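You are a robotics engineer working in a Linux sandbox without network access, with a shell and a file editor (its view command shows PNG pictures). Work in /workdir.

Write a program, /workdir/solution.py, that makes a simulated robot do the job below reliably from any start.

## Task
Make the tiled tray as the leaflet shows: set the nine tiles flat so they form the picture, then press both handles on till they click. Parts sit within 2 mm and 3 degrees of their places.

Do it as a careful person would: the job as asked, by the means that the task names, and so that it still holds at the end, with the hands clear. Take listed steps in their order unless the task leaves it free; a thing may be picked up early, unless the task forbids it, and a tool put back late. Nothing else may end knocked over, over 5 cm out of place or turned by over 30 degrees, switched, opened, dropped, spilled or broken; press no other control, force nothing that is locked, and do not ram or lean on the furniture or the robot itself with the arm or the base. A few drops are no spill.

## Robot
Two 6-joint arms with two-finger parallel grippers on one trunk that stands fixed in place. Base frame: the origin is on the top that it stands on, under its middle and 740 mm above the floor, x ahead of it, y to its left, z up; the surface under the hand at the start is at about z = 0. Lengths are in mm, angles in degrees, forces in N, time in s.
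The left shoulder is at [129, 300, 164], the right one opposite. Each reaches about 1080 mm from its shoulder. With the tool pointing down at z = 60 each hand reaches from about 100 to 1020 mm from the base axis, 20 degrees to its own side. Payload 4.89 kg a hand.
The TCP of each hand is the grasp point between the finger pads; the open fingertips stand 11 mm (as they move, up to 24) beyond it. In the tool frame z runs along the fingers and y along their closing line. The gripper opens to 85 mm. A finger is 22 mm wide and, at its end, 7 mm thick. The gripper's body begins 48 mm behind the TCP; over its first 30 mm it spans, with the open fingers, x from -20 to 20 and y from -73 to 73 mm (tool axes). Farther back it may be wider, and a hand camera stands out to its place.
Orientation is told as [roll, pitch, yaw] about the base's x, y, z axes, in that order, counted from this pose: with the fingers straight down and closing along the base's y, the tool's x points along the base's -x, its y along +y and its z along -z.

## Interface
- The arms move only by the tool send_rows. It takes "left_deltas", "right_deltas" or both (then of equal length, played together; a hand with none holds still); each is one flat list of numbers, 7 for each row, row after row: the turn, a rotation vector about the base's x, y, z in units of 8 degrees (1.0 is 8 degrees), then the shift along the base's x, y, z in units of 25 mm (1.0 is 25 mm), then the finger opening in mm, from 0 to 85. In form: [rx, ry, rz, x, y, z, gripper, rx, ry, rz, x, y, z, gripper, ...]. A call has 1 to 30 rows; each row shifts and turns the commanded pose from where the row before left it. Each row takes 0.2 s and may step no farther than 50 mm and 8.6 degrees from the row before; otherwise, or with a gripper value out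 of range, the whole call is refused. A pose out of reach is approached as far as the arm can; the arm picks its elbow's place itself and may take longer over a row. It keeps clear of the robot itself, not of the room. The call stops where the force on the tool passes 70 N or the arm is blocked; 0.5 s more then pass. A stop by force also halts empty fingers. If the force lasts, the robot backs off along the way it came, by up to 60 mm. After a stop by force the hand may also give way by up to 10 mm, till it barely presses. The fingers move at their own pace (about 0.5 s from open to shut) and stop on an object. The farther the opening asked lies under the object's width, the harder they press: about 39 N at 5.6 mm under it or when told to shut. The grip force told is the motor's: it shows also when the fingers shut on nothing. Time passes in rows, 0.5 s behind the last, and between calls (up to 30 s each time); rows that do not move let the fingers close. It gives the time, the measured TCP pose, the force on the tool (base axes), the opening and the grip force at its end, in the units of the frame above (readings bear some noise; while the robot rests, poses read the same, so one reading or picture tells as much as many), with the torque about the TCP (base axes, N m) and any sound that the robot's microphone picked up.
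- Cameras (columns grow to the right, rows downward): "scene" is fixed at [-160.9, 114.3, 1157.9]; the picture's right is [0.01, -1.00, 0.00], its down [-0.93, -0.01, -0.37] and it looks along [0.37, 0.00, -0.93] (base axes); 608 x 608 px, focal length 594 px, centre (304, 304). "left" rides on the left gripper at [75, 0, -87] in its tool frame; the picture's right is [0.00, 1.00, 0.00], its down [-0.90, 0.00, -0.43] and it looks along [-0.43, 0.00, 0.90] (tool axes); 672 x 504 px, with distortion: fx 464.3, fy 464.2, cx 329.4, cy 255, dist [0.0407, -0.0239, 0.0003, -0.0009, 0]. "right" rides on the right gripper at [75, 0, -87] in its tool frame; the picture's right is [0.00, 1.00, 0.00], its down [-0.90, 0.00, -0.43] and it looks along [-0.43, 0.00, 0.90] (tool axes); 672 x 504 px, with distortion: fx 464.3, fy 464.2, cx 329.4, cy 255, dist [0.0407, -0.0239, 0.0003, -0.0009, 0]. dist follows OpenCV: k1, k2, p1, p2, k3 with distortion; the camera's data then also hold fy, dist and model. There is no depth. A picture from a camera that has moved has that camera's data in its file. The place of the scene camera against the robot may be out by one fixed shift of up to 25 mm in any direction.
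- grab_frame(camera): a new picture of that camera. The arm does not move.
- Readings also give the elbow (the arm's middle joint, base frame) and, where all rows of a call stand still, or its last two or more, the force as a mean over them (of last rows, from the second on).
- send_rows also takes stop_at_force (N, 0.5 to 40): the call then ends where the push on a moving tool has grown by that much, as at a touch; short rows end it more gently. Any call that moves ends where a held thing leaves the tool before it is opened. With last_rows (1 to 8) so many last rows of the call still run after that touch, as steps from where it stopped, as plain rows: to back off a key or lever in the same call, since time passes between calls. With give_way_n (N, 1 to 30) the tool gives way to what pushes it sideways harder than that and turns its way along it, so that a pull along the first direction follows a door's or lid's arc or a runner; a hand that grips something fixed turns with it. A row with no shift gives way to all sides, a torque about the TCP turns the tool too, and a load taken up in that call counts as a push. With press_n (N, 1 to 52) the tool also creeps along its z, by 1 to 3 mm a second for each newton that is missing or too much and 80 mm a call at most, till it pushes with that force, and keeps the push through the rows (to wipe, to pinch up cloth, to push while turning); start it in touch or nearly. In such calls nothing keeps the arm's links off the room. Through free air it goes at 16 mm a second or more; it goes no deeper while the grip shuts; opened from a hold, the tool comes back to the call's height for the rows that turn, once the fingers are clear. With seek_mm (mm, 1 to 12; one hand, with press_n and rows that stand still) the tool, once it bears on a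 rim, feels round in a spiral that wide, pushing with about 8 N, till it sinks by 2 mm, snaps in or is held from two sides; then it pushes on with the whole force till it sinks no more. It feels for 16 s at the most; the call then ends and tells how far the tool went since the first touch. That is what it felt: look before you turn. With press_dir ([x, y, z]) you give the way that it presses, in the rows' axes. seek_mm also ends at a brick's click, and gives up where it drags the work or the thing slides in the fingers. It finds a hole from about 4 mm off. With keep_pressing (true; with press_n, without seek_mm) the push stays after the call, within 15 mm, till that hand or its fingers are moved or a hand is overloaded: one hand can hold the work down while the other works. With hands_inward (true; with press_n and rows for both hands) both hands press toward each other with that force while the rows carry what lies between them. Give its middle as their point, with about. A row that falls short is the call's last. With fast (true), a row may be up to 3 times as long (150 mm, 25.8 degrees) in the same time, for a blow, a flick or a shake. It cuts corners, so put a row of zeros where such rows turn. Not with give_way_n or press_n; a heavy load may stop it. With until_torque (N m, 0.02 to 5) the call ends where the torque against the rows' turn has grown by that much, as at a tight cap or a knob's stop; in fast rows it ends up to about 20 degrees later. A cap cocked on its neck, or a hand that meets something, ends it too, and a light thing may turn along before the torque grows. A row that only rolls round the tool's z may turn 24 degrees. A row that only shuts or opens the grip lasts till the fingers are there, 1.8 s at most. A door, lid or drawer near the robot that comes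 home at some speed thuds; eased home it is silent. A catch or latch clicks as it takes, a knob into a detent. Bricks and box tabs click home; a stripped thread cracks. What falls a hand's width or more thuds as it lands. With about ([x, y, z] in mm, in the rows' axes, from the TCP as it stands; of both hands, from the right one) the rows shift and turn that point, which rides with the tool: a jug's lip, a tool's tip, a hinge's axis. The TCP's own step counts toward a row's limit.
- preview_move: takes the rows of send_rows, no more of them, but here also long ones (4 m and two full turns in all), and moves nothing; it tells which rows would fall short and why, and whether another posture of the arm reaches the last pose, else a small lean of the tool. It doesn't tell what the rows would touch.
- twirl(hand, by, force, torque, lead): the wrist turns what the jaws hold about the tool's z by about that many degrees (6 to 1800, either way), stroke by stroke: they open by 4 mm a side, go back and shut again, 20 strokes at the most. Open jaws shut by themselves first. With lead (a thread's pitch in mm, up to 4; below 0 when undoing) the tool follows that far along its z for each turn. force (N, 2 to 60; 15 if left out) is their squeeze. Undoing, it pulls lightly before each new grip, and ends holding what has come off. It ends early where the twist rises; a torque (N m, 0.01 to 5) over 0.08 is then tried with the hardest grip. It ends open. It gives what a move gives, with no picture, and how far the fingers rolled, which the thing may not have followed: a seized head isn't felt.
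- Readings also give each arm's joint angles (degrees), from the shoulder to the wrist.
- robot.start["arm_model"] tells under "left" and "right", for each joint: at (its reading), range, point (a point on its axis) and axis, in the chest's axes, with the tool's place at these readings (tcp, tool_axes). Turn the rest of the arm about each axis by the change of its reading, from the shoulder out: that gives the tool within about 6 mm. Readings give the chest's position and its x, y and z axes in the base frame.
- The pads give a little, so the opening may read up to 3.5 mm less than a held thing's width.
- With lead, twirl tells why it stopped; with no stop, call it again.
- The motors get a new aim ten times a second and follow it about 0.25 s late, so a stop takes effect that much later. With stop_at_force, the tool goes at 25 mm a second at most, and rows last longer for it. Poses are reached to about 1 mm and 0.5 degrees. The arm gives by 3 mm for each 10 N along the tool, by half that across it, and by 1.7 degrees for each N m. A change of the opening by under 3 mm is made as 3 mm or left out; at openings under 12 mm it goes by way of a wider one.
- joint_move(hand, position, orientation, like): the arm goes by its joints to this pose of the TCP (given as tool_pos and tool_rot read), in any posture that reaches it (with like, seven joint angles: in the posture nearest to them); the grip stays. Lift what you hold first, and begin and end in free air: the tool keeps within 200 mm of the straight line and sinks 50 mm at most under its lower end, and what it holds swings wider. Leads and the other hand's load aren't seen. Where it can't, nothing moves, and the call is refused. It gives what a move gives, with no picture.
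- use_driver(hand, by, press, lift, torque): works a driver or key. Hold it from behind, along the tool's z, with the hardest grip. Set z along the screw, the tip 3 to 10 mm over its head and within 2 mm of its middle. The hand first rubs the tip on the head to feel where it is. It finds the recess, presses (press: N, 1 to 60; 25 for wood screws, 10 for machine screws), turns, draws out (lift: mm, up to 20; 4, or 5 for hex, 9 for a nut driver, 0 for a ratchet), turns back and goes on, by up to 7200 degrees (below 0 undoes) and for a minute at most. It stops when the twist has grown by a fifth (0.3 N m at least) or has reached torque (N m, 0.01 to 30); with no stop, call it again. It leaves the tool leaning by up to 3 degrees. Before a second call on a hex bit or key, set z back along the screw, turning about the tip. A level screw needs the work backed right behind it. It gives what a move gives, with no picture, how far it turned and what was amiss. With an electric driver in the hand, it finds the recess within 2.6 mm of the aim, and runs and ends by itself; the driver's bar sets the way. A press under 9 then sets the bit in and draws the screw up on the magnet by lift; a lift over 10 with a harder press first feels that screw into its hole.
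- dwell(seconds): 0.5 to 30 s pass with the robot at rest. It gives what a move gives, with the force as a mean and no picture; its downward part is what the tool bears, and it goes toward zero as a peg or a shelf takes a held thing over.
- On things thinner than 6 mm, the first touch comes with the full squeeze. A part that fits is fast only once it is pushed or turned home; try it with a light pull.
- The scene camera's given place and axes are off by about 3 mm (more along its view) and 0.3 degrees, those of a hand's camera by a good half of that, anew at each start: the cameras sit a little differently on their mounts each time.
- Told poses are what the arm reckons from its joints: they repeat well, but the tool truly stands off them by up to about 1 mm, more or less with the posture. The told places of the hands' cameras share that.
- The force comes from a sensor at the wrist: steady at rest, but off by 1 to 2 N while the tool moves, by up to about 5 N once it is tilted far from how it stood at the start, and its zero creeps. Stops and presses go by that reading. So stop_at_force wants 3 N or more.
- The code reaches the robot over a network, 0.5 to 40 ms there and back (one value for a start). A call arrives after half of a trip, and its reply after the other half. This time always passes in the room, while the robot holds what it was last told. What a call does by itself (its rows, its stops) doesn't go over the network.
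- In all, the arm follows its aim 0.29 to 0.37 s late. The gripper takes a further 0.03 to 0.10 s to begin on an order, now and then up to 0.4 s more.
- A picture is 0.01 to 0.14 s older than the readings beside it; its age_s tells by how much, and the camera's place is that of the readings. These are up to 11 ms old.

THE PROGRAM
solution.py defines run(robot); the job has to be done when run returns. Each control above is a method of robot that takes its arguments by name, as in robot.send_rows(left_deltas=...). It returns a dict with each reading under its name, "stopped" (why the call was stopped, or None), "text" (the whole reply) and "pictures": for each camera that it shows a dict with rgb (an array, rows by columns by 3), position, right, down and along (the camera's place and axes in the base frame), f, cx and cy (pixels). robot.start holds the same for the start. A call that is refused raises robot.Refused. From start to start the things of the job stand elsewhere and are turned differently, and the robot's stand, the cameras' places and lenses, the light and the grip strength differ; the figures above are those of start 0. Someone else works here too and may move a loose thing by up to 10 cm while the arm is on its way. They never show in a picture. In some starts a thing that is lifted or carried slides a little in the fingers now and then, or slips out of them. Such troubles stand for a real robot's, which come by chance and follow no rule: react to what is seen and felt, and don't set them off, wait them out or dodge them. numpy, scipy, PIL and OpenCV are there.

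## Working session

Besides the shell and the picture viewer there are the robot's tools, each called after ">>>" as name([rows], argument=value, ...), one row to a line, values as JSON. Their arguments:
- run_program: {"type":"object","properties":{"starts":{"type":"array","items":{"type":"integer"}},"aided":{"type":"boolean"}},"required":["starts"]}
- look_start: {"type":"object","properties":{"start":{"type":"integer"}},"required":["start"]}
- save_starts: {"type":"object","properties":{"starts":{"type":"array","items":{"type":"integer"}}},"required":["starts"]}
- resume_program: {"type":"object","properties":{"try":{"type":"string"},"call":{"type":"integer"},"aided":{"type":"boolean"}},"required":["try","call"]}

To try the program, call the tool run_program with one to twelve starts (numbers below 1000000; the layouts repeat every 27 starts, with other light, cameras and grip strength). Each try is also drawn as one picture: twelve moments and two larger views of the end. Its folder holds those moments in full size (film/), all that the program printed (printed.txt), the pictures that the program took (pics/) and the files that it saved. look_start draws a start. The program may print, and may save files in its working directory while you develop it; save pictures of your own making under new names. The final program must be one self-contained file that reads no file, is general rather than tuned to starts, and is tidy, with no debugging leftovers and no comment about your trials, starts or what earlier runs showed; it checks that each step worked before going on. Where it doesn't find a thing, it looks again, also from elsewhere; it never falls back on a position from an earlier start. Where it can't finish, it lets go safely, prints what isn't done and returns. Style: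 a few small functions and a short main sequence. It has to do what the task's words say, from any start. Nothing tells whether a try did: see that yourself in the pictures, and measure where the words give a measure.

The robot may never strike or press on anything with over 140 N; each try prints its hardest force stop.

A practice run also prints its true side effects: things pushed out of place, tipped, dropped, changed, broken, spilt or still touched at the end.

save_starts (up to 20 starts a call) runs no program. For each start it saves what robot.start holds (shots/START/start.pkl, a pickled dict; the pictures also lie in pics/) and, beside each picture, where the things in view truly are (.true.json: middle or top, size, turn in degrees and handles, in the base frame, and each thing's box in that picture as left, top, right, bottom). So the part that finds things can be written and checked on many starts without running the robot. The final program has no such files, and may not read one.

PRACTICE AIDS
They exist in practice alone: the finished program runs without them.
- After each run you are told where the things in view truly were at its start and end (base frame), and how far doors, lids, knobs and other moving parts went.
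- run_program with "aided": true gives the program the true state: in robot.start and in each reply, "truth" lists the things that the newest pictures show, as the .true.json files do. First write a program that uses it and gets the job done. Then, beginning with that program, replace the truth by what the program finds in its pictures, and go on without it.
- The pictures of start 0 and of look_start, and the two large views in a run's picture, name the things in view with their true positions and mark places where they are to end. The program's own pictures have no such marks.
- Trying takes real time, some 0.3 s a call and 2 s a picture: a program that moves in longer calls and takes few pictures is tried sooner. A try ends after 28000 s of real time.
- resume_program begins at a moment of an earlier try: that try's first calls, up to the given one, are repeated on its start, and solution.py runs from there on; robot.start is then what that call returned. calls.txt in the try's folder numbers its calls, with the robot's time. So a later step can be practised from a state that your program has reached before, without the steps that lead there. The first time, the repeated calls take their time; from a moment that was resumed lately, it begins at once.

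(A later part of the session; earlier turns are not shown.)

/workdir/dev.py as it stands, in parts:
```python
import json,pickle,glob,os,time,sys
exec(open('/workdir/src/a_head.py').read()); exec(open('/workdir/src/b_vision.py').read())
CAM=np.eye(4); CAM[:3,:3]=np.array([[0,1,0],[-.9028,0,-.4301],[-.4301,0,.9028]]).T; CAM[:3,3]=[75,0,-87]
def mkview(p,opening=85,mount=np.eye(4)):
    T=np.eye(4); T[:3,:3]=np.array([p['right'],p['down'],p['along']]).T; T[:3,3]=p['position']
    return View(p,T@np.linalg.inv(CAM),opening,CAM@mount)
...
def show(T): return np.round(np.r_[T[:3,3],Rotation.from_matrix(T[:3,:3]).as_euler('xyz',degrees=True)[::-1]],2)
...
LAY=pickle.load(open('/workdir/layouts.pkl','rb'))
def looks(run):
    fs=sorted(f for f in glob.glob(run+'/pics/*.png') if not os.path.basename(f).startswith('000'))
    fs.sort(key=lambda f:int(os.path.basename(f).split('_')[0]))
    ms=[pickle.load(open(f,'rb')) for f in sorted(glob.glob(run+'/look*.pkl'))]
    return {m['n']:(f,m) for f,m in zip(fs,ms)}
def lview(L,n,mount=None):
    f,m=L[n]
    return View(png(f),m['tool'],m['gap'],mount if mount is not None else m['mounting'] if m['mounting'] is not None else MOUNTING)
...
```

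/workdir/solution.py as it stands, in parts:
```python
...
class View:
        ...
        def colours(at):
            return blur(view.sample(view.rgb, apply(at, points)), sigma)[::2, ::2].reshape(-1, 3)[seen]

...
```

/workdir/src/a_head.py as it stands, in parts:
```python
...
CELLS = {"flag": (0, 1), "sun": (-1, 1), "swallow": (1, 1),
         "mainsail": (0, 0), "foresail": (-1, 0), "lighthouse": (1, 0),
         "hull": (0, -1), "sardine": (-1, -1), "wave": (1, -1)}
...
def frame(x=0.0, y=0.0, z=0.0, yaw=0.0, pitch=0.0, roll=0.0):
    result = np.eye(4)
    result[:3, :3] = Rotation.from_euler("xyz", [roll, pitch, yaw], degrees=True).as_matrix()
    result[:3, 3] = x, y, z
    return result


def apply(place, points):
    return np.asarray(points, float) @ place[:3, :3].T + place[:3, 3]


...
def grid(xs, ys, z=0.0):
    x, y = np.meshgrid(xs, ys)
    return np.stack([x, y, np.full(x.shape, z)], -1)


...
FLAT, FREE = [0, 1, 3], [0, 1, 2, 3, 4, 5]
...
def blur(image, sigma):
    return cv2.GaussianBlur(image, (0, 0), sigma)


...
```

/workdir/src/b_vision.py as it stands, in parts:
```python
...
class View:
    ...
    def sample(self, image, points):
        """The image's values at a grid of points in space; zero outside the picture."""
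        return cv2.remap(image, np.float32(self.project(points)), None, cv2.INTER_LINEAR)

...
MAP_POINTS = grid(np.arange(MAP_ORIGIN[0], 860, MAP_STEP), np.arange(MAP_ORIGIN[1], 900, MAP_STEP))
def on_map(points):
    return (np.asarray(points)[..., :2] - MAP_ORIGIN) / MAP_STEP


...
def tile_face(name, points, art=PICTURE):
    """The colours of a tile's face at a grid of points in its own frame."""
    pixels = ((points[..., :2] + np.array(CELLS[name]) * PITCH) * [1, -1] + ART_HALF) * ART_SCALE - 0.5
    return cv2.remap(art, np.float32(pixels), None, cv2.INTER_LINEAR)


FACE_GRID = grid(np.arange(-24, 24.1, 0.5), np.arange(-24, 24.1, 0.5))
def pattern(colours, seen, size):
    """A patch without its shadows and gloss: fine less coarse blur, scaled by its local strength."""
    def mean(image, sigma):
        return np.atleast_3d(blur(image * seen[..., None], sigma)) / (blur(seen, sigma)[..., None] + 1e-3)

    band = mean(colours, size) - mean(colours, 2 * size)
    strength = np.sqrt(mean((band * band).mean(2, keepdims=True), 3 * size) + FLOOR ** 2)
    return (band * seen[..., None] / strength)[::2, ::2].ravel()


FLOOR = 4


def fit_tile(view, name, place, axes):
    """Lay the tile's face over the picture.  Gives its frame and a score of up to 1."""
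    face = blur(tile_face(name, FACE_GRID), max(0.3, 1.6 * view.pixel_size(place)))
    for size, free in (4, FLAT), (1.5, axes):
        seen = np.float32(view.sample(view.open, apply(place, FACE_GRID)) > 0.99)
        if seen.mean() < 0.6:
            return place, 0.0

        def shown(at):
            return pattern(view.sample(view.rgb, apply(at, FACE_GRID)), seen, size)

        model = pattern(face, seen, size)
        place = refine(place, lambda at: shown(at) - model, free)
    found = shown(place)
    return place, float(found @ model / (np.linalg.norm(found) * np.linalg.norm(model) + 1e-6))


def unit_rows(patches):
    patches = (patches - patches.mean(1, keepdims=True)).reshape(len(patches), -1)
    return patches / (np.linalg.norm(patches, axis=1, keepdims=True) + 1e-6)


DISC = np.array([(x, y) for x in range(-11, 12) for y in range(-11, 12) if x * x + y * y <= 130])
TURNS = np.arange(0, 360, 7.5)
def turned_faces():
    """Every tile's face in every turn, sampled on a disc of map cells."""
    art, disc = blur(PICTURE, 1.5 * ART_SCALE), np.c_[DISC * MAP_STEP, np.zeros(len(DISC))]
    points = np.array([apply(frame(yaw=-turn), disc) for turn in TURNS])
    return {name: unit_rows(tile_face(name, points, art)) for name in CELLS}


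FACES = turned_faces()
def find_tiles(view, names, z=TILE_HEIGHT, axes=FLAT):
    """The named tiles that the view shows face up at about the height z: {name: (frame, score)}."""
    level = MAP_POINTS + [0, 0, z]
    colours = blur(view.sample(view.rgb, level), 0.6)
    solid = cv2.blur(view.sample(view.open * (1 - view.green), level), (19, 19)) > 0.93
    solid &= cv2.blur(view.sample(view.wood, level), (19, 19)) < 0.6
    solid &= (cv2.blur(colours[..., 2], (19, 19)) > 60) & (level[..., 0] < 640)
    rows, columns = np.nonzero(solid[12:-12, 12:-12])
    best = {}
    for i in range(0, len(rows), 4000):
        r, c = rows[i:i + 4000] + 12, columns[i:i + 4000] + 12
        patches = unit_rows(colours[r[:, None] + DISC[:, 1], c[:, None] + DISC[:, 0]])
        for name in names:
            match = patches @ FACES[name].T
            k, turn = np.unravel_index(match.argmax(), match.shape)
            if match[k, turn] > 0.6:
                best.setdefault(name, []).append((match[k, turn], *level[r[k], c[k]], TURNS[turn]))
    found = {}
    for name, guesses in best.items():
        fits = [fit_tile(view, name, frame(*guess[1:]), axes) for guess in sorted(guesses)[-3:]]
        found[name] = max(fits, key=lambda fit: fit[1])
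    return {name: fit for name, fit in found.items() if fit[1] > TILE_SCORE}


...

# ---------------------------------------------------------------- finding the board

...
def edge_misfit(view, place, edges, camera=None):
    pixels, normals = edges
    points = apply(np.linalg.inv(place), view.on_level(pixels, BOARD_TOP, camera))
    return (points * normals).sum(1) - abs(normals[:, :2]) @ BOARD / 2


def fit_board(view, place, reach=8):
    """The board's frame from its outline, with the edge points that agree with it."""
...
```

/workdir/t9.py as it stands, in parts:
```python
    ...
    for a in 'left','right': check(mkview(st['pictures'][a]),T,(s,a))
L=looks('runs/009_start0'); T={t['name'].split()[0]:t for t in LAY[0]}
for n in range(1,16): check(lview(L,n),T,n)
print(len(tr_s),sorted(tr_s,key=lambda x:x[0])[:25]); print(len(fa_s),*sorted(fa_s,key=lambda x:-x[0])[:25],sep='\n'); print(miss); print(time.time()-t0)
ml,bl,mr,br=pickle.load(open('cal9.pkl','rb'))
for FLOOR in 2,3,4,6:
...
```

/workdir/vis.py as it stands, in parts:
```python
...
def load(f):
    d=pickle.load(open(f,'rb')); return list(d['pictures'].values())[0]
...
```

View /workdir/pics/a.png

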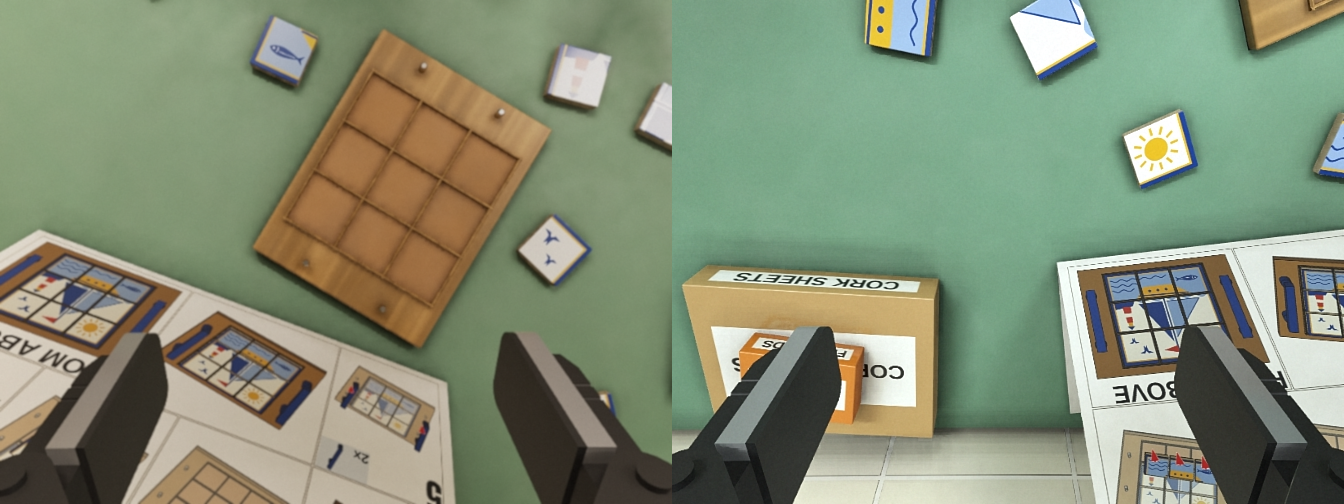

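```bash
cd /workdir && python3 - <<'E'
p='src/b_vision.py'; s=open(p).read()
s=s.replace("FLOOR ** 2)","9)").replace("FLOOR = 4\n\n\n","").replace("max(0.3, 1.6 * view","max(0.3, 1.8 * view")
a=s.index('    best = {}\n    for i in range(0, len(rows), 4000):'); b=s.index('# ---------------------------------------------------------------- finding the board')
s=s[:a]+'''    if not len(rows):
        return {}
    rows, columns = rows + 12, columns + 12
    patches = unit_rows(colours[rows[:, None] + DISC[:, 1], columns[:, None] + DISC[:, 0]])
    found = {}
    for name in names:
        match = patches @ FACES[name].T
        best, spot = match.max(0), match.argmax(0)
        peaks = (best >= np.maximum(np.roll(best, 1), np.roll(best, -1))) & (best > max(0.55, best.max() - 0.2))
        fits = [fit_tile(view, name, frame(*level[rows[spot[k]], columns[spot[k]]], TURNS[k]), axes)
                for k in np.argsort(-best) if peaks[k]]
        found[name] = max(fits, key=lambda fit: fit[1], default=(None, 0))
    return {name: fit for name, fit in found.items() if fit[1] > TILE_SCORE}


TILE_SCORE = 0.75


'''+s[b:]
s=s.replace("return {name: unit_rows(tile_face(name, points, art)) for name in CELLS}","return {name: unit_rows(tile_face(name, points, art)) for name in CELLS}")
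open(p,'w').write(s)
E
sed -i 's/for n in range(1,16)/for n in range(1,9)/; /^for FLOOR/,$d' t9.py; python3 t9.py
cat > t11.py <<'E'
exec(open('dev.py').read())
L=looks('runs/009_start0')
ml,bl,mr,br=pickle.load(open('cal9.pkl','rb'))
for n in [16,17,19,20,22,23,25,26,28,29,31,32]:
    v=lview(L,n,ml); b,e=fit_board(v,bl,3)
    r=edge_misfit(v,bl,e)
    print(n,show(np.linalg.inv(bl)@b)[[0,1,3]],[(k[:2].tolist(),int((e[1]==k).all(1).sum()),round(float(r[(e[1]==k).all(1)].mean()),2)) for k in np.unique(e[1],axis=0)])
E
python3 t11.py
```

```text
58 [(0.59, 3, 'lighthouse', np.float32(1.0)), (0.82, (48, 'right'), 'hull', np.float32(0.94)), (0.85, (48, 'right'), 'sardine', np.float32(1.0)), (0.87, (50, 'right'), 'mainsail', np.float32(0.93)), (0.87, (51, 'left'), 'lighthouse', np.float32(1.0)), (0.87, 6, 'swallow', np.float32(1.0)), (0.87, 8, 'swallow', np.float32(1.0)), (0.88, (4, 'left'), 'swallow', np.float32(0.97)), (0.88, (9, 'right'), 'mainsail', np.float32(0.93)), (0.88, (14, 'left'), 'flag', np.float32(0.9)), (0.88, 4, 'foresail', np.float32(1.0)), (0.88, 5, 'flag', np.float32(1.0)), (0.88, 8, 'mainsail', np.float32(1.0)), (0.89, (9, 'right'), 'foresail', np.float32(1.0)), (0.89, (24, 'left'), 'lighthouse', np.float32(0.9)), (0.89, (25, 'right'), 'swallow', np.float32(1.0)), (0.89, (51, 'right'), 'lighthouse', np.float32(1.0)), (0.89, 1, 'hull', np.float32(1.0)), (0.89, 2, 'hull', np.float32(1.0)), (0.89, 6, 'wave', np.float32(1.0)), (0.89, 7, 'swallow', np.float32(1.0)), (0.89, 7, 'sardine', np.float32(0.99)), (0.89, 8, 'wave', np.float32(1.0)), (0.9, (28, 'left'), 'mainsail', np.float32(1.0)), (0.9, (29, 'left'), 'mainsail', np.float32(0.97))]
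7
(0.85, (21, 'right'), 'sun', array([ 430., -342.,   24.]))
(0.48, 1, 'foresail', array([ 319., -836.,   12.]))
(0.47, (7, 'right'), 'foresail', array([608.,  92., 167.]))
(0.46, (32, 'right'), 'wave', array([ 447., -281.,  151.]))
(0.46, 6, 'foresail', array([ 310.,  138., -104.]))
(0.46, 8, 'foresail', array([ 310.,  137., -105.]))
(0.45, (43, 'left'), 'sardine', array([ 342.,  319., -172.]))
[]
328.94561195373535
16 [0. 0. 0.] [([-1.0, 0.0], 5, -0.04), ([1.0, 0.0], 3, -0.02)]
17 [ 0.27 -0.   -0.08] [([-1.0, 0.0], 19, -0.19), ([1.0, 0.0], 19, 0.45)]
19 [ 0.    0.07 -0.06] [([0.0, 1.0], 36, 0.11)]
20 [ 0.    0.2  -0.08] [([0.0, 1.0], 67, 0.22)]
22 [ 0.   -0.45  0.01] [([0.0, 1.0], 34, -0.45)]
23 [-0.   -0.18 -0.05] [([0.0, 1.0], 54, -0.19)]
25 [-0.03  0.2  -0.02] [([-1.0, 0.0], 5, -0.04), ([0.0, -1.0], 32, -0.2), ([1.0, 0.0], 4, -0.15)]
26 [-0.04  0.42  0.03] [([-1.0, 0.0], 19, -0.05), ([0.0, -1.0], 38, -0.42), ([1.0, 0.0], 19, -0.12)]
28 [ 0.29  0.33 -0.03] [([-1.0, 0.0], 37, -0.3), ([0.0, -1.0], 32, -0.36)]
29 [ 0.23  0.3  -0.01] [([-1.0, 0.0], 39, -0.23), ([0.0, -1.0], 37, -0.31)]
31 [-0.03 -0.06  0.04] [([0.0, 1.0], 15, -0.02), ([1.0, 0.0], 21, 0.0)]
32 [-0.  -0.4 -0. ] [([0.0, 1.0], 36, -0.4), ([1.0, 0.0], 37, -0.0)]
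```

```bash
cd /workdir && cat > t12.py <<'E'
exec(open('dev.py').read())
st=pickle.load(open('shots/21/start.pkl','rb'))
view=mkview(st['pictures']['right']); z=10
level = MAP_POINTS + [0, 0, z]
colours = blur(view.sample(view.rgb, level), 0.6)
s1 = cv2.blur(view.sample(view.open * (1 - view.green), level), (19, 19))
s2 = cv2.blur(view.sample(view.wood, level), (19, 19))
s3 = cv2.blur(colours[..., 2], (19, 19))
c,r=on_map([439,-342]).round().astype(int)
print(s1[r,c],s2[r,c],s3[r,c])
for yaw in -66,24,114,204:
    print(yaw,[ (show(a),round(s,3)) for a,s in [fit_tile(view,'sun',frame(439,-342,10,yaw),FLAT)]])
a=view.sample(view.rgb,grid(np.arange(390,490,.2),np.arange(-390,-290,.2),10))
g=view.sample(view.green,grid(np.arange(390,490,.2),np.arange(-390,-290,.2),10))
cv2.imwrite('pics/a.png',np.hstack([a[...,::-1],np.dstack([g]*3)*255]))
E
python3 t12.py
```

```text
0.9934914 0.6493059 137.48889
-66 [(array([ 436.99, -338.78,   10.  ,  -65.55,    0.  ,    0.  ]), 0.946)]
24 [(array([ 437.66, -338.37,   10.  ,   25.18,    0.  ,    0.  ]), 0.262)]
114 [(array([ 440.13, -343.76,   10.  ,  114.05,    0.  ,    0.  ]), 0.183)]
204 [(array([ 439.98, -345.31,   10.  , -155.41,    0.  ,    0.  ]), 0.767)][ WARN:0@1.281] global loadsave.cpp:1063 imwrite_ Unsupported depth image for selected encoder is fallbacked to CV_8U.
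```

View /workdir/pics/a.png

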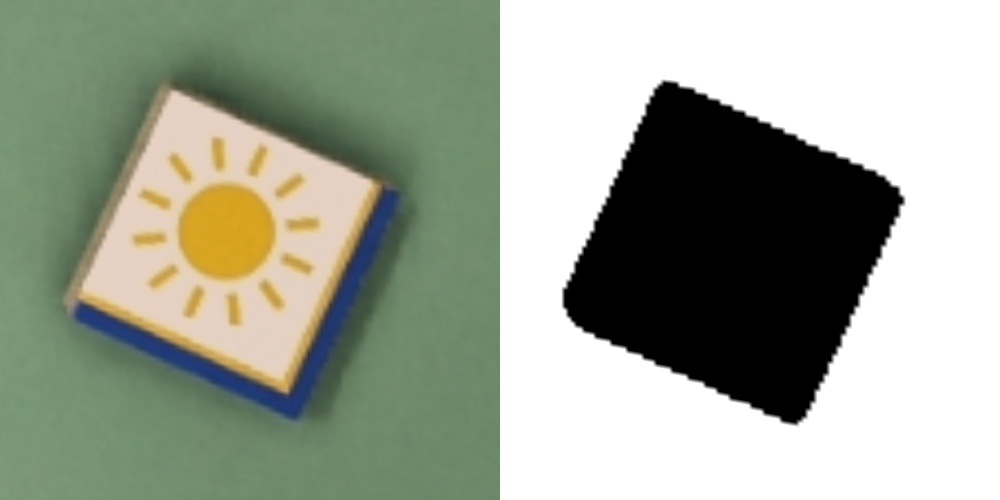

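```bash
cd /workdir && cat > t13.py <<'E'
exec(open('dev.py').read())
rows=[]
for d in sorted(glob.glob('shots/*/start.pkl'),key=lambda f:int(f.split('/')[1])):
    s=int(d.split('/')[1]); st=pickle.load(open(d,'rb'))
    T={t['name'].split()[0]:t for t in LAY[s%27]}
    for a in 'left','right':
        p=st['pictures'][a]; v=mkview(p); raw=p['rgb'].astype(np.float32)
        if v.green.mean()<0.02: continue
        tab=np.median(raw[v.green>0],0); W=[];R=[];G=[]
        for n in 'sun flag swallow foresail lighthouse'.split():
            if n not in T: continue
            t=T[n]; tr=frame(*t['centre'][:2],10,t['yaw'])
            m=cv2.erode(np.uint8(abs(tile_face(n,FACE_GRID)-[220,212,198]).max(2)<4),np.ones((13,13)),borderValue=0)>0
            pts=apply(tr,FACE_GRID); m&=v.sample(v.open,pts)>.99
            if m.sum()>200: W.append(v.sample(v.rgb,pts)[m]); R.append(v.sample(raw,pts)[m]); G.append(v.sample(v.green,pts)[m])
        wood=None
        if 'oak' in T:
            t=T['oak']; pts=apply(frame(*t['centre'][:2],14,t['yaw']),grid(np.r_[-118:-90,90:118],np.r_[-85:85])); m=v.sample(v.open,pts)>.99
            if m.sum()>500: wood=np.median(v.sample(v.rgb,pts)[m],0); wood=wood/wood[1]
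        if W:
            w=np.median(np.concatenate(W),0); r=np.median(np.concatenate(R),0)
            print(s,a[0],'table',tab,(tab/tab[1])[[0,2]],'white raw',r,'norm',(w/w[1])[[0,2]],'green',np.concatenate(G).mean().round(2),'wood',None if wood is None else wood[[0,2]])
E
python3 t13.py
```

```text
0 r table [107. 127.  93.] [0.84 0.73] white raw [212.06 203.31 189.  ] norm [1.   0.98] green 0.0 wood [1.39 0.53]
2 l table [122. 147. 109.] [0.83 0.74] white raw [247.04 236.93 219.44] norm [1.02 0.96] green 0.0 wood None
3 l table [109. 138. 101.] [0.79 0.73] white raw [223.42 218.25 199.75] norm [1.04 0.95] green 0.0 wood None
4 l table [ 89. 105.  78.] [0.85 0.74] white raw [178.   164.5  144.38] norm [1.04 0.91] green 0.0 wood None
4 r table [102. 121.  91.] [0.84 0.75] white raw [197.38 183.97 162.78] norm [1.03 0.9 ] green 0.0 wood None
5 r table [120. 142. 105.] [0.85 0.74] white raw [232.5  225.08 210.42] norm [0.99 0.97] green 0.0 wood None
7 r table [116. 152. 123.] [0.76 0.81] white raw [223.   227.15 221.5 ] norm [1.04 0.93] green 0.0 wood None
9 l table [126. 167. 142.] [0.75 0.85] white raw [237.79 242.13 243.81] norm [1.05 0.9 ] green 0.0 wood None
9 r table [107. 147. 121.] [0.73 0.82] white raw [217.98 225.78 222.93] norm [1.07 0.92] green 0.0 wood [1.36 0.58]
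11 r table [107. 133. 104.] [0.8  0.78] white raw [210.19 204.41 194.38] norm [1.03 0.93] green 0.0 wood None
12 l table [123. 144. 111.] [0.85 0.77] white raw [242.88 229.44 219.65] norm [1.01 0.95] green 0.0 wood [1.34 0.58]
14 l table [ 93. 112.  85.] [0.83 0.76] white raw [205.63 196.9  186.  ] norm [1.02 0.96] green 0.0 wood None
18 l table [119. 150. 117.] [0.79 0.78] white raw [229.69 227.12 217.2 ] norm [1.03 0.94] green 0.0 wood None
18 r table [113. 143. 113.] [0.79 0.79] white raw [233.41 232.25 225.01] norm [1.03 0.94] green 0.0 wood None
21 r table [124. 168. 138.] [0.74 0.82] white raw [253.28 254.68 254.59] norm [1.09 0.93] green 0.0 wood [1.35 0.59]
22 l table [148. 173. 131.] [0.86 0.76] white raw [240.35 235.53 220.25] norm [0.97 0.95] green 0.0 wood None
24 l table [116. 145. 120.] [0.8  0.83] white raw [206.94 207.01 203.04] norm [1.01 0.91] green 0.0 wood None
24 r table [108. 139. 113.] [0.78 0.81] white raw [219.97 221.62 219.04] norm [1.03 0.94] green 0.0 wood None
25 r table [115. 145. 114.] [0.79 0.79] white raw [235.05 235.54 220.55] norm [1.02 0.91] green 0.0 wood [1.4  0.52]
28 l table [115. 144. 114.] [0.8  0.79] white raw [220.9  219.56 218.93] norm [1.01 0.97] green 0.0 wood None
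28 r table [109. 134.  99.] [0.81 0.74] white raw [235.5  228.97 213.58] norm [1.03 0.97] green 0.0 wood [1.42 0.54]
29 l table [131. 156. 120.] [0.84 0.77] white raw [254.49 240.9  228.97] norm [1.02 0.95] green 0.0 wood None
31 r table [123. 146. 112.] [0.84 0.77] white raw [225.81 212.73 198.05] norm [1.02 0.93] green 0.0 wood None
32 r table [108. 132.  98.] [0.82 0.74] white raw [219.84 213.16 202.45] norm [1.02 0.98] green 0.0 wood None
34 r table [132. 155. 115.] [0.85 0.74] white raw [254.7  242.87 225.34] norm [1.   0.95] green 0.0 wood None
36 l table [118. 143. 108.] [0.83 0.76] white raw [223.58 219.22 209.27] norm [1.   0.97] green 0.0 wood None
36 r table [120. 145. 106.] [0.83 0.73] white raw [241.15 232.94 215.97] norm [1.02 0.97] green 0.0 wood [1.33 0.59]
38 r table [100. 120.  90.] [0.83 0.75] white raw [217.17 204.53 190.03] norm [1.03 0.95] green 0.0 wood None
39 l table [129. 161. 130.] [0.8  0.81] white raw [234.16 232.34 226.77] norm [1.01 0.93] green 0.0 wood None
42 l table [110. 138. 110.] [0.8 0.8] white raw [228.01 223.4  216.29] norm [1.04 0.93] green 0.0 wood None
45 l table [107. 127.  94.] [0.84 0.74] white raw [211.93 196.09 177.94] norm [1.04 0.94] green 0.0 wood None
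48 r table [126. 160. 127.] [0.79 0.79] white raw [236.42 235.   225.03] norm [1.05 0.93] green 0.0 wood None
50 r table [115. 136. 106.] [0.85 0.78] white raw [230.12 214.84 199.77] norm [1.03 0.92] green 0.0 wood None
51 l table [ 98. 118.  88.] [0.83 0.75] white raw [208.75 199.98 185.49] norm [1.02 0.96] green 0.0 wood None
51 r table [103. 120.  88.] [0.86 0.73] white raw [218.79 203.18 185.94] norm [1.02 0.96] green 0.0 wood None
58 l table [140. 166. 127.] [0.84 0.77] white raw [255.   250.15 230.34] norm [0.97 0.92] green 0.0 wood None
59 r table [125. 151. 118.] [0.83 0.78] white raw [241.97 230.31 219.59] norm [1.03 0.94] green 0.0 wood None
61 r table [108. 136. 102.] [0.79 0.75] white raw [220.64 218.25 204.22] norm [1.03 0.96] green 0.0 wood [1.37 0.58]
63 l table [123. 146. 110.] [0.84 0.75] white raw [236.19 223.37 208.62] norm [1.02 0.95] green 0.0 wood None
63 r table [112. 136. 104.] [0.82 0.76] white raw [235.97 227.75 214.31] norm [1.02 0.95] green 0.0 wood [1.4  0.55]
67 l table [135. 161. 129.] [0.84 0.8 ] white raw [241.8  231.88 222.74] norm [1.01 0.92] green 0.0 wood None
67 r table [118. 130.  95.] [0.91 0.73] white raw [244.36 214.02 194.72] norm [1.02 0.95] green 0.0 wood [1.39 0.55]
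68 l table [114. 133.  97.] [0.86 0.73] white raw [231.96 221.31 204.19] norm [0.99 0.97] green 0.0 wood None
69 l table [139. 174. 134.] [0.8  0.77] white raw [253.26 254.31 246.75] norm [1.01 0.97] green 0.0 wood None
72 r table [107. 126. 101.] [0.85 0.8 ] white raw [225.93 211.04 203.34] norm [1.03 0.93] green 0.0 wood None
76 l table [123. 149. 116.] [0.83 0.78] white raw [239.97 229.   217.94] norm [1.03 0.94] green 0.0 wood None
78 l table [136. 165. 132.] [0.82 0.8 ] white raw [244.83 236.11 225.18] norm [1.02 0.92] green 0.0 wood None
```

```bash
cd /workdir && python3 -c "
exec(open('dev.py').read())
for k in range(27):
    b=[t for t in LAY[k] if t['name']=='oak board']; l=[t for t in LAY[k] if t['name']=='leaflet']
    print(k,[(t['centre'][:2],t['yaw']) for t in b],[(t['centre'][:2],t['yaw']) for t in l],[(t['centre'],t['yaw'],t['tilt']) for t in LAY[k] if 'handle' in t['name']])
"; cat shots/0/pics/000_scene.true.json | head -30
```

```text
0 [([337.0, -23.0], 179.0)] [([605.0, -83.0], -81.0)] [([322.0, 303.0, 8.0], -66.0, 94), ([172.0, -326.0, 8.0], -1.0, 94)]
1 [([320.0, 50.0], 175.0)] [([630.0, 80.0], -88.0)] [([495.0, 455.0, 8.0], -106.0, 94), ([275.0, -352.0, 8.0], -171.0, 94)]
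2 [([172.0, -192.0], -92.0)] [([616.0, -71.0], -81.0)] [([94.0, 149.0, 8.0], -17.0, 94), ([371.0, -335.0, 8.0], 102.0, 94)]
3 [([345.0, -124.0], -91.0)] [([597.0, -218.0], -88.0)] [([88.0, 228.0, 8.0], 29.0, 94), ([216.0, -490.0, 8.0], -102.0, 94)]
4 [([252.0, -97.0], -13.0)] [([618.0, -157.0], -86.0)] [([282.0, -480.0, 8.0], 128.0, 94), ([429.0, 327.0, 8.0], -129.0, 94)]
5 [([302.0, -116.0], -90.0)] [([589.0, 0.0], -83.0)] [([349.0, 200.0, 8.0], 102.0, 94), ([229.0, -593.0, 8.0], -52.0, 94)]
6 [([297.0, -32.0], -90.0)] [([601.0, -108.0], -93.0)] [([327.0, 234.0, 8.0], 30.0, 94), ([376.0, -480.0, 8.0], 11.0, 94)]
7 [([329.0, 21.0], 179.0)] [([621.0, -54.0], -83.0)] [([362.0, 321.0, 8.0], -18.0, 94), ([208.0, -324.0, 8.0], -86.0, 94)]
8 [([323.0, -123.0], -88.0)] [([593.0, -150.0], -89.0)] [([209.0, 166.0, 8.0], 116.0, 94), ([139.0, -260.0, 8.0], 99.0, 94)]
9 [([310.0, 78.0], -90.0)] [([622.0, 99.0], -93.0)] [([166.0, 349.0, 8.0], -30.0, 94), ([146.0, -230.0, 8.0], -176.0, 94)]
10 [([277.0, -131.0], 4.0)] [([600.0, -248.0], -87.0), ([599.0, -249.0], -87.0)] [([421.0, 146.0, 8.0], 51.0, 94), ([427.0, -549.0, 8.0], 156.0, 94)]
11 [([328.0, -84.0], 178.0)] [([609.0, -175.0], -100.0)] [([250.0, 362.0, 8.0], -111.0, 94), ([189.0, -351.0, 8.0], 122.0, 94)]
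12 [([329.0, 193.0], -93.0)] [([613.0, 136.0], -96.0)] [([101.0, -83.0, 8.0], -8.0, 94), ([179.0, 506.0, 21.0], -76.0, 0)]
13 [([340.0, 50.0], -93.0)] [([591.0, 17.0], -97.0)] [([420.0, 462.0, 8.0], 116.0, 94), ([318.0, -342.0, 8.0], -10.0, 94)]
14 [([233.0, -129.0], 0.0)] [([609.0, -148.0], -88.0), ([610.0, -148.0], -88.0)] [([217.0, 212.0, 8.0], -161.0, 94), ([256.0, -544.0, 8.0], 56.0, 94), ([257.0, -544.0, 8.0], 56.0, 94)]
15 [([297.0, -32.0], -90.0)] [([610.0, 50.0], -91.0)] [([160.0, 273.0, 8.0], -145.0, 94), ([273.0, -413.0, 8.0], -58.0, 94)]
16 [([291.0, 59.0], -89.0)] [([600.0, 85.0], -90.0)] [([58.0, 278.0, 8.0], -155.0, 94), ([451.0, -264.0, 8.0], -51.0, 94)]
17 [([191.0, -79.0], -88.0)] [([507.0, -17.0], -87.0)] [([316.0, 218.0, 8.0], 137.0, 94), ([9.0, -288.0, 8.0], 171.0, 94)]
18 [([211.0, -67.0], 174.0)] [([533.0, -58.0], -108.0)] [([206.0, 221.0, 8.0], 66.0, 94), ([157.0, -313.0, 21.0], -93.0, 0)]
19 [([178.0, -185.0], 97.0)] [([579.0, -109.0], -91.0)] [([379.0, 216.0, 8.0], 12.0, 94), ([435.0, -542.0, 8.0], -174.0, 94)]
20 [([274.0, -141.0], -90.0)] [([556.0, -276.0], -94.0)] [([377.0, 147.0, 8.0], -99.0, 94), ([117.0, -292.0, 8.0], 8.0, 94)]
21 [([227.0, -210.0], -66.0)] [([614.0, -203.0], -83.0)] [([286.0, 165.0, 8.0], 130.0, 94), ([233.0, -469.0, 8.0], 18.0, 94)]
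22 [([209.0, -72.0], -3.0)] [([572.0, 96.0], -87.0)] [([405.0, 31.0, 8.0], -174.0, 94), ([447.0, -391.0, 8.0], -7.0, 94), ([447.0, -390.0, 8.0], -7.0, 94)]
23 [([264.0, -120.0], -97.0)] [([624.0, -187.0], -95.0), ([624.0, -188.0], -95.0)] [([343.0, 282.0, 8.0], -16.0, 94), ([398.0, -456.0, 8.0], 143.0, 94), ([397.0, -456.0, 8.0], 143.0, 94)]
24 [([297.0, 67.0], -90.0)] [([601.0, 109.0], -93.0)] [([301.0, 369.0, 8.0], -152.0, 94), ([443.0, 3.0, 8.0], -11.0, 94)]
25 [([323.0, -30.0], -176.0)] [([569.0, 68.0], -89.0)] [([95.0, 72.0, 8.0], -88.0, 94), ([364.0, -379.0, 8.0], 114.0, 94)]
26 [([290.0, -43.0], -89.0)] [([599.0, 31.0], -85.0)] [([345.0, 306.0, 8.0], 178.0, 94), ([308.0, -423.0, 8.0], -10.0, 94)]
{"time_s": 0.0, "things": [{"name": "oak board", "centre": [337.0, -23.0, 12.0], "size": [244.0, 188.0, 24.0], "yaw": 179.0, "tilt": 0, "foot_top_z": [0.0, 24.0], "box": [330, 227, 424, 337]}, {"name": "sun tile", "centre": [260.0, -336.0, 5.0], "size": [50.0, 50.0, 10.0], "yaw": -121.0, "tilt": 0, "foot_top_z": [0.0, 10.0], "box": [513, 299, 547, 332]}, {"name": "flag tile", "centre": [441.0, 246.0, 5.0], "size": [50.0, 50.0, 10.0], "yaw": 43.0, "tilt": 0, "foot_top_z": [0.0, 10.0], "box": [234, 221, 266, 251]}, {"name": "swallow tile", "centre": [313.0, 134.0, 5.0], "size": [50.0, 50.0, 10.0], "yaw": 76.0, "tilt": 0, "foot_top_z": [0.0, 10.0], "box": [286, 276, 315, 304]}, {"name": "foresail tile", "centre": [122.0, -108.0, 5.0], "size": [50.0, 50.0, 10.0], "yaw": 29.0, "tilt": 0, "foot_top_z": [0.0, 10.0], "box": [405, 363, 441, 397]}, {"name": "mainsail tile", "centre": [147.0, 169.0, 5.0], "size": [50.0, 50.0, 10.0], "yaw": 3.0, "tilt": 0, "foot_top_z": [0.0, 10.0], "box": [269, 354, 295, 380]}, {"name": "lighthouse tile", "centre": [157.0, 70.0, 5.0], "size": [50.0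, 50.0, 10.0], "yaw": -75.0, "tilt": 0, "foot_top_z": [0.0, 10.0], "box": [317, 347, 348, 377]}, {"name": "sardine tile", "centre": [277.0, -188.0, 5.0], "size": [50.0, 50.0, 10.0], "yaw": 95.0, "tilt": 0, "foot_top_z": [0.0, 10.0], "box": [442, 294, 471, 320]}, {"name": "hull tile", "centre": [264.0, -478.0, 5.0], "size": [50.0, 50.0, 10.0], "yaw": -86.0, "tilt": 0, "foot_top_z": [0.0, 10.0], "box": [583, 302, 593, 327]}, {"name": "wave tile", "centre": [267.0, 440.0, 5.0], "size": [50.0, 50.0, 10.0], "yaw": -18.0, "tilt": 0, "foot_top_z": [0.0, 10.0], "box": [136, 305, 153, 323]}, {"name": "tray handle", "centre": [322.0, 303.0, 8.0], "size": [18.0, 108.0, 42.0], "yaw": -66.0, "tilt": 94, "foot_top_z": [-2.0, 19.0], "box": [202, 260, 238, 307]}, {"name": "tray handle", "centre": [172.0, -326.0, 8.0], "size": [18.0, 108.0, 42.0], "yaw": -1.0, "tilt": 94, "foot_top_z": [-2.0, 19.0], "box": [502, 345, 558, 357]}, {"name": "grout box", "centre": [692.0, 457.0, 85.0], "size": [120.0, 70.0, 170.0], "yaw": -86.0, "tilt": 0, "foot_top_z": [0.0, 170.0], "box": [116, 76, 190, 153]}, {"name": "leaflet", "centre": [605.0, -83.0, 133.0], "size": [420.0, 193.0, 265.0], "yaw": -81.0, "tilt": 0, "foot_top_z": [0.0, 265.0], "box": [300, 74, 516, 222]}]}
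```

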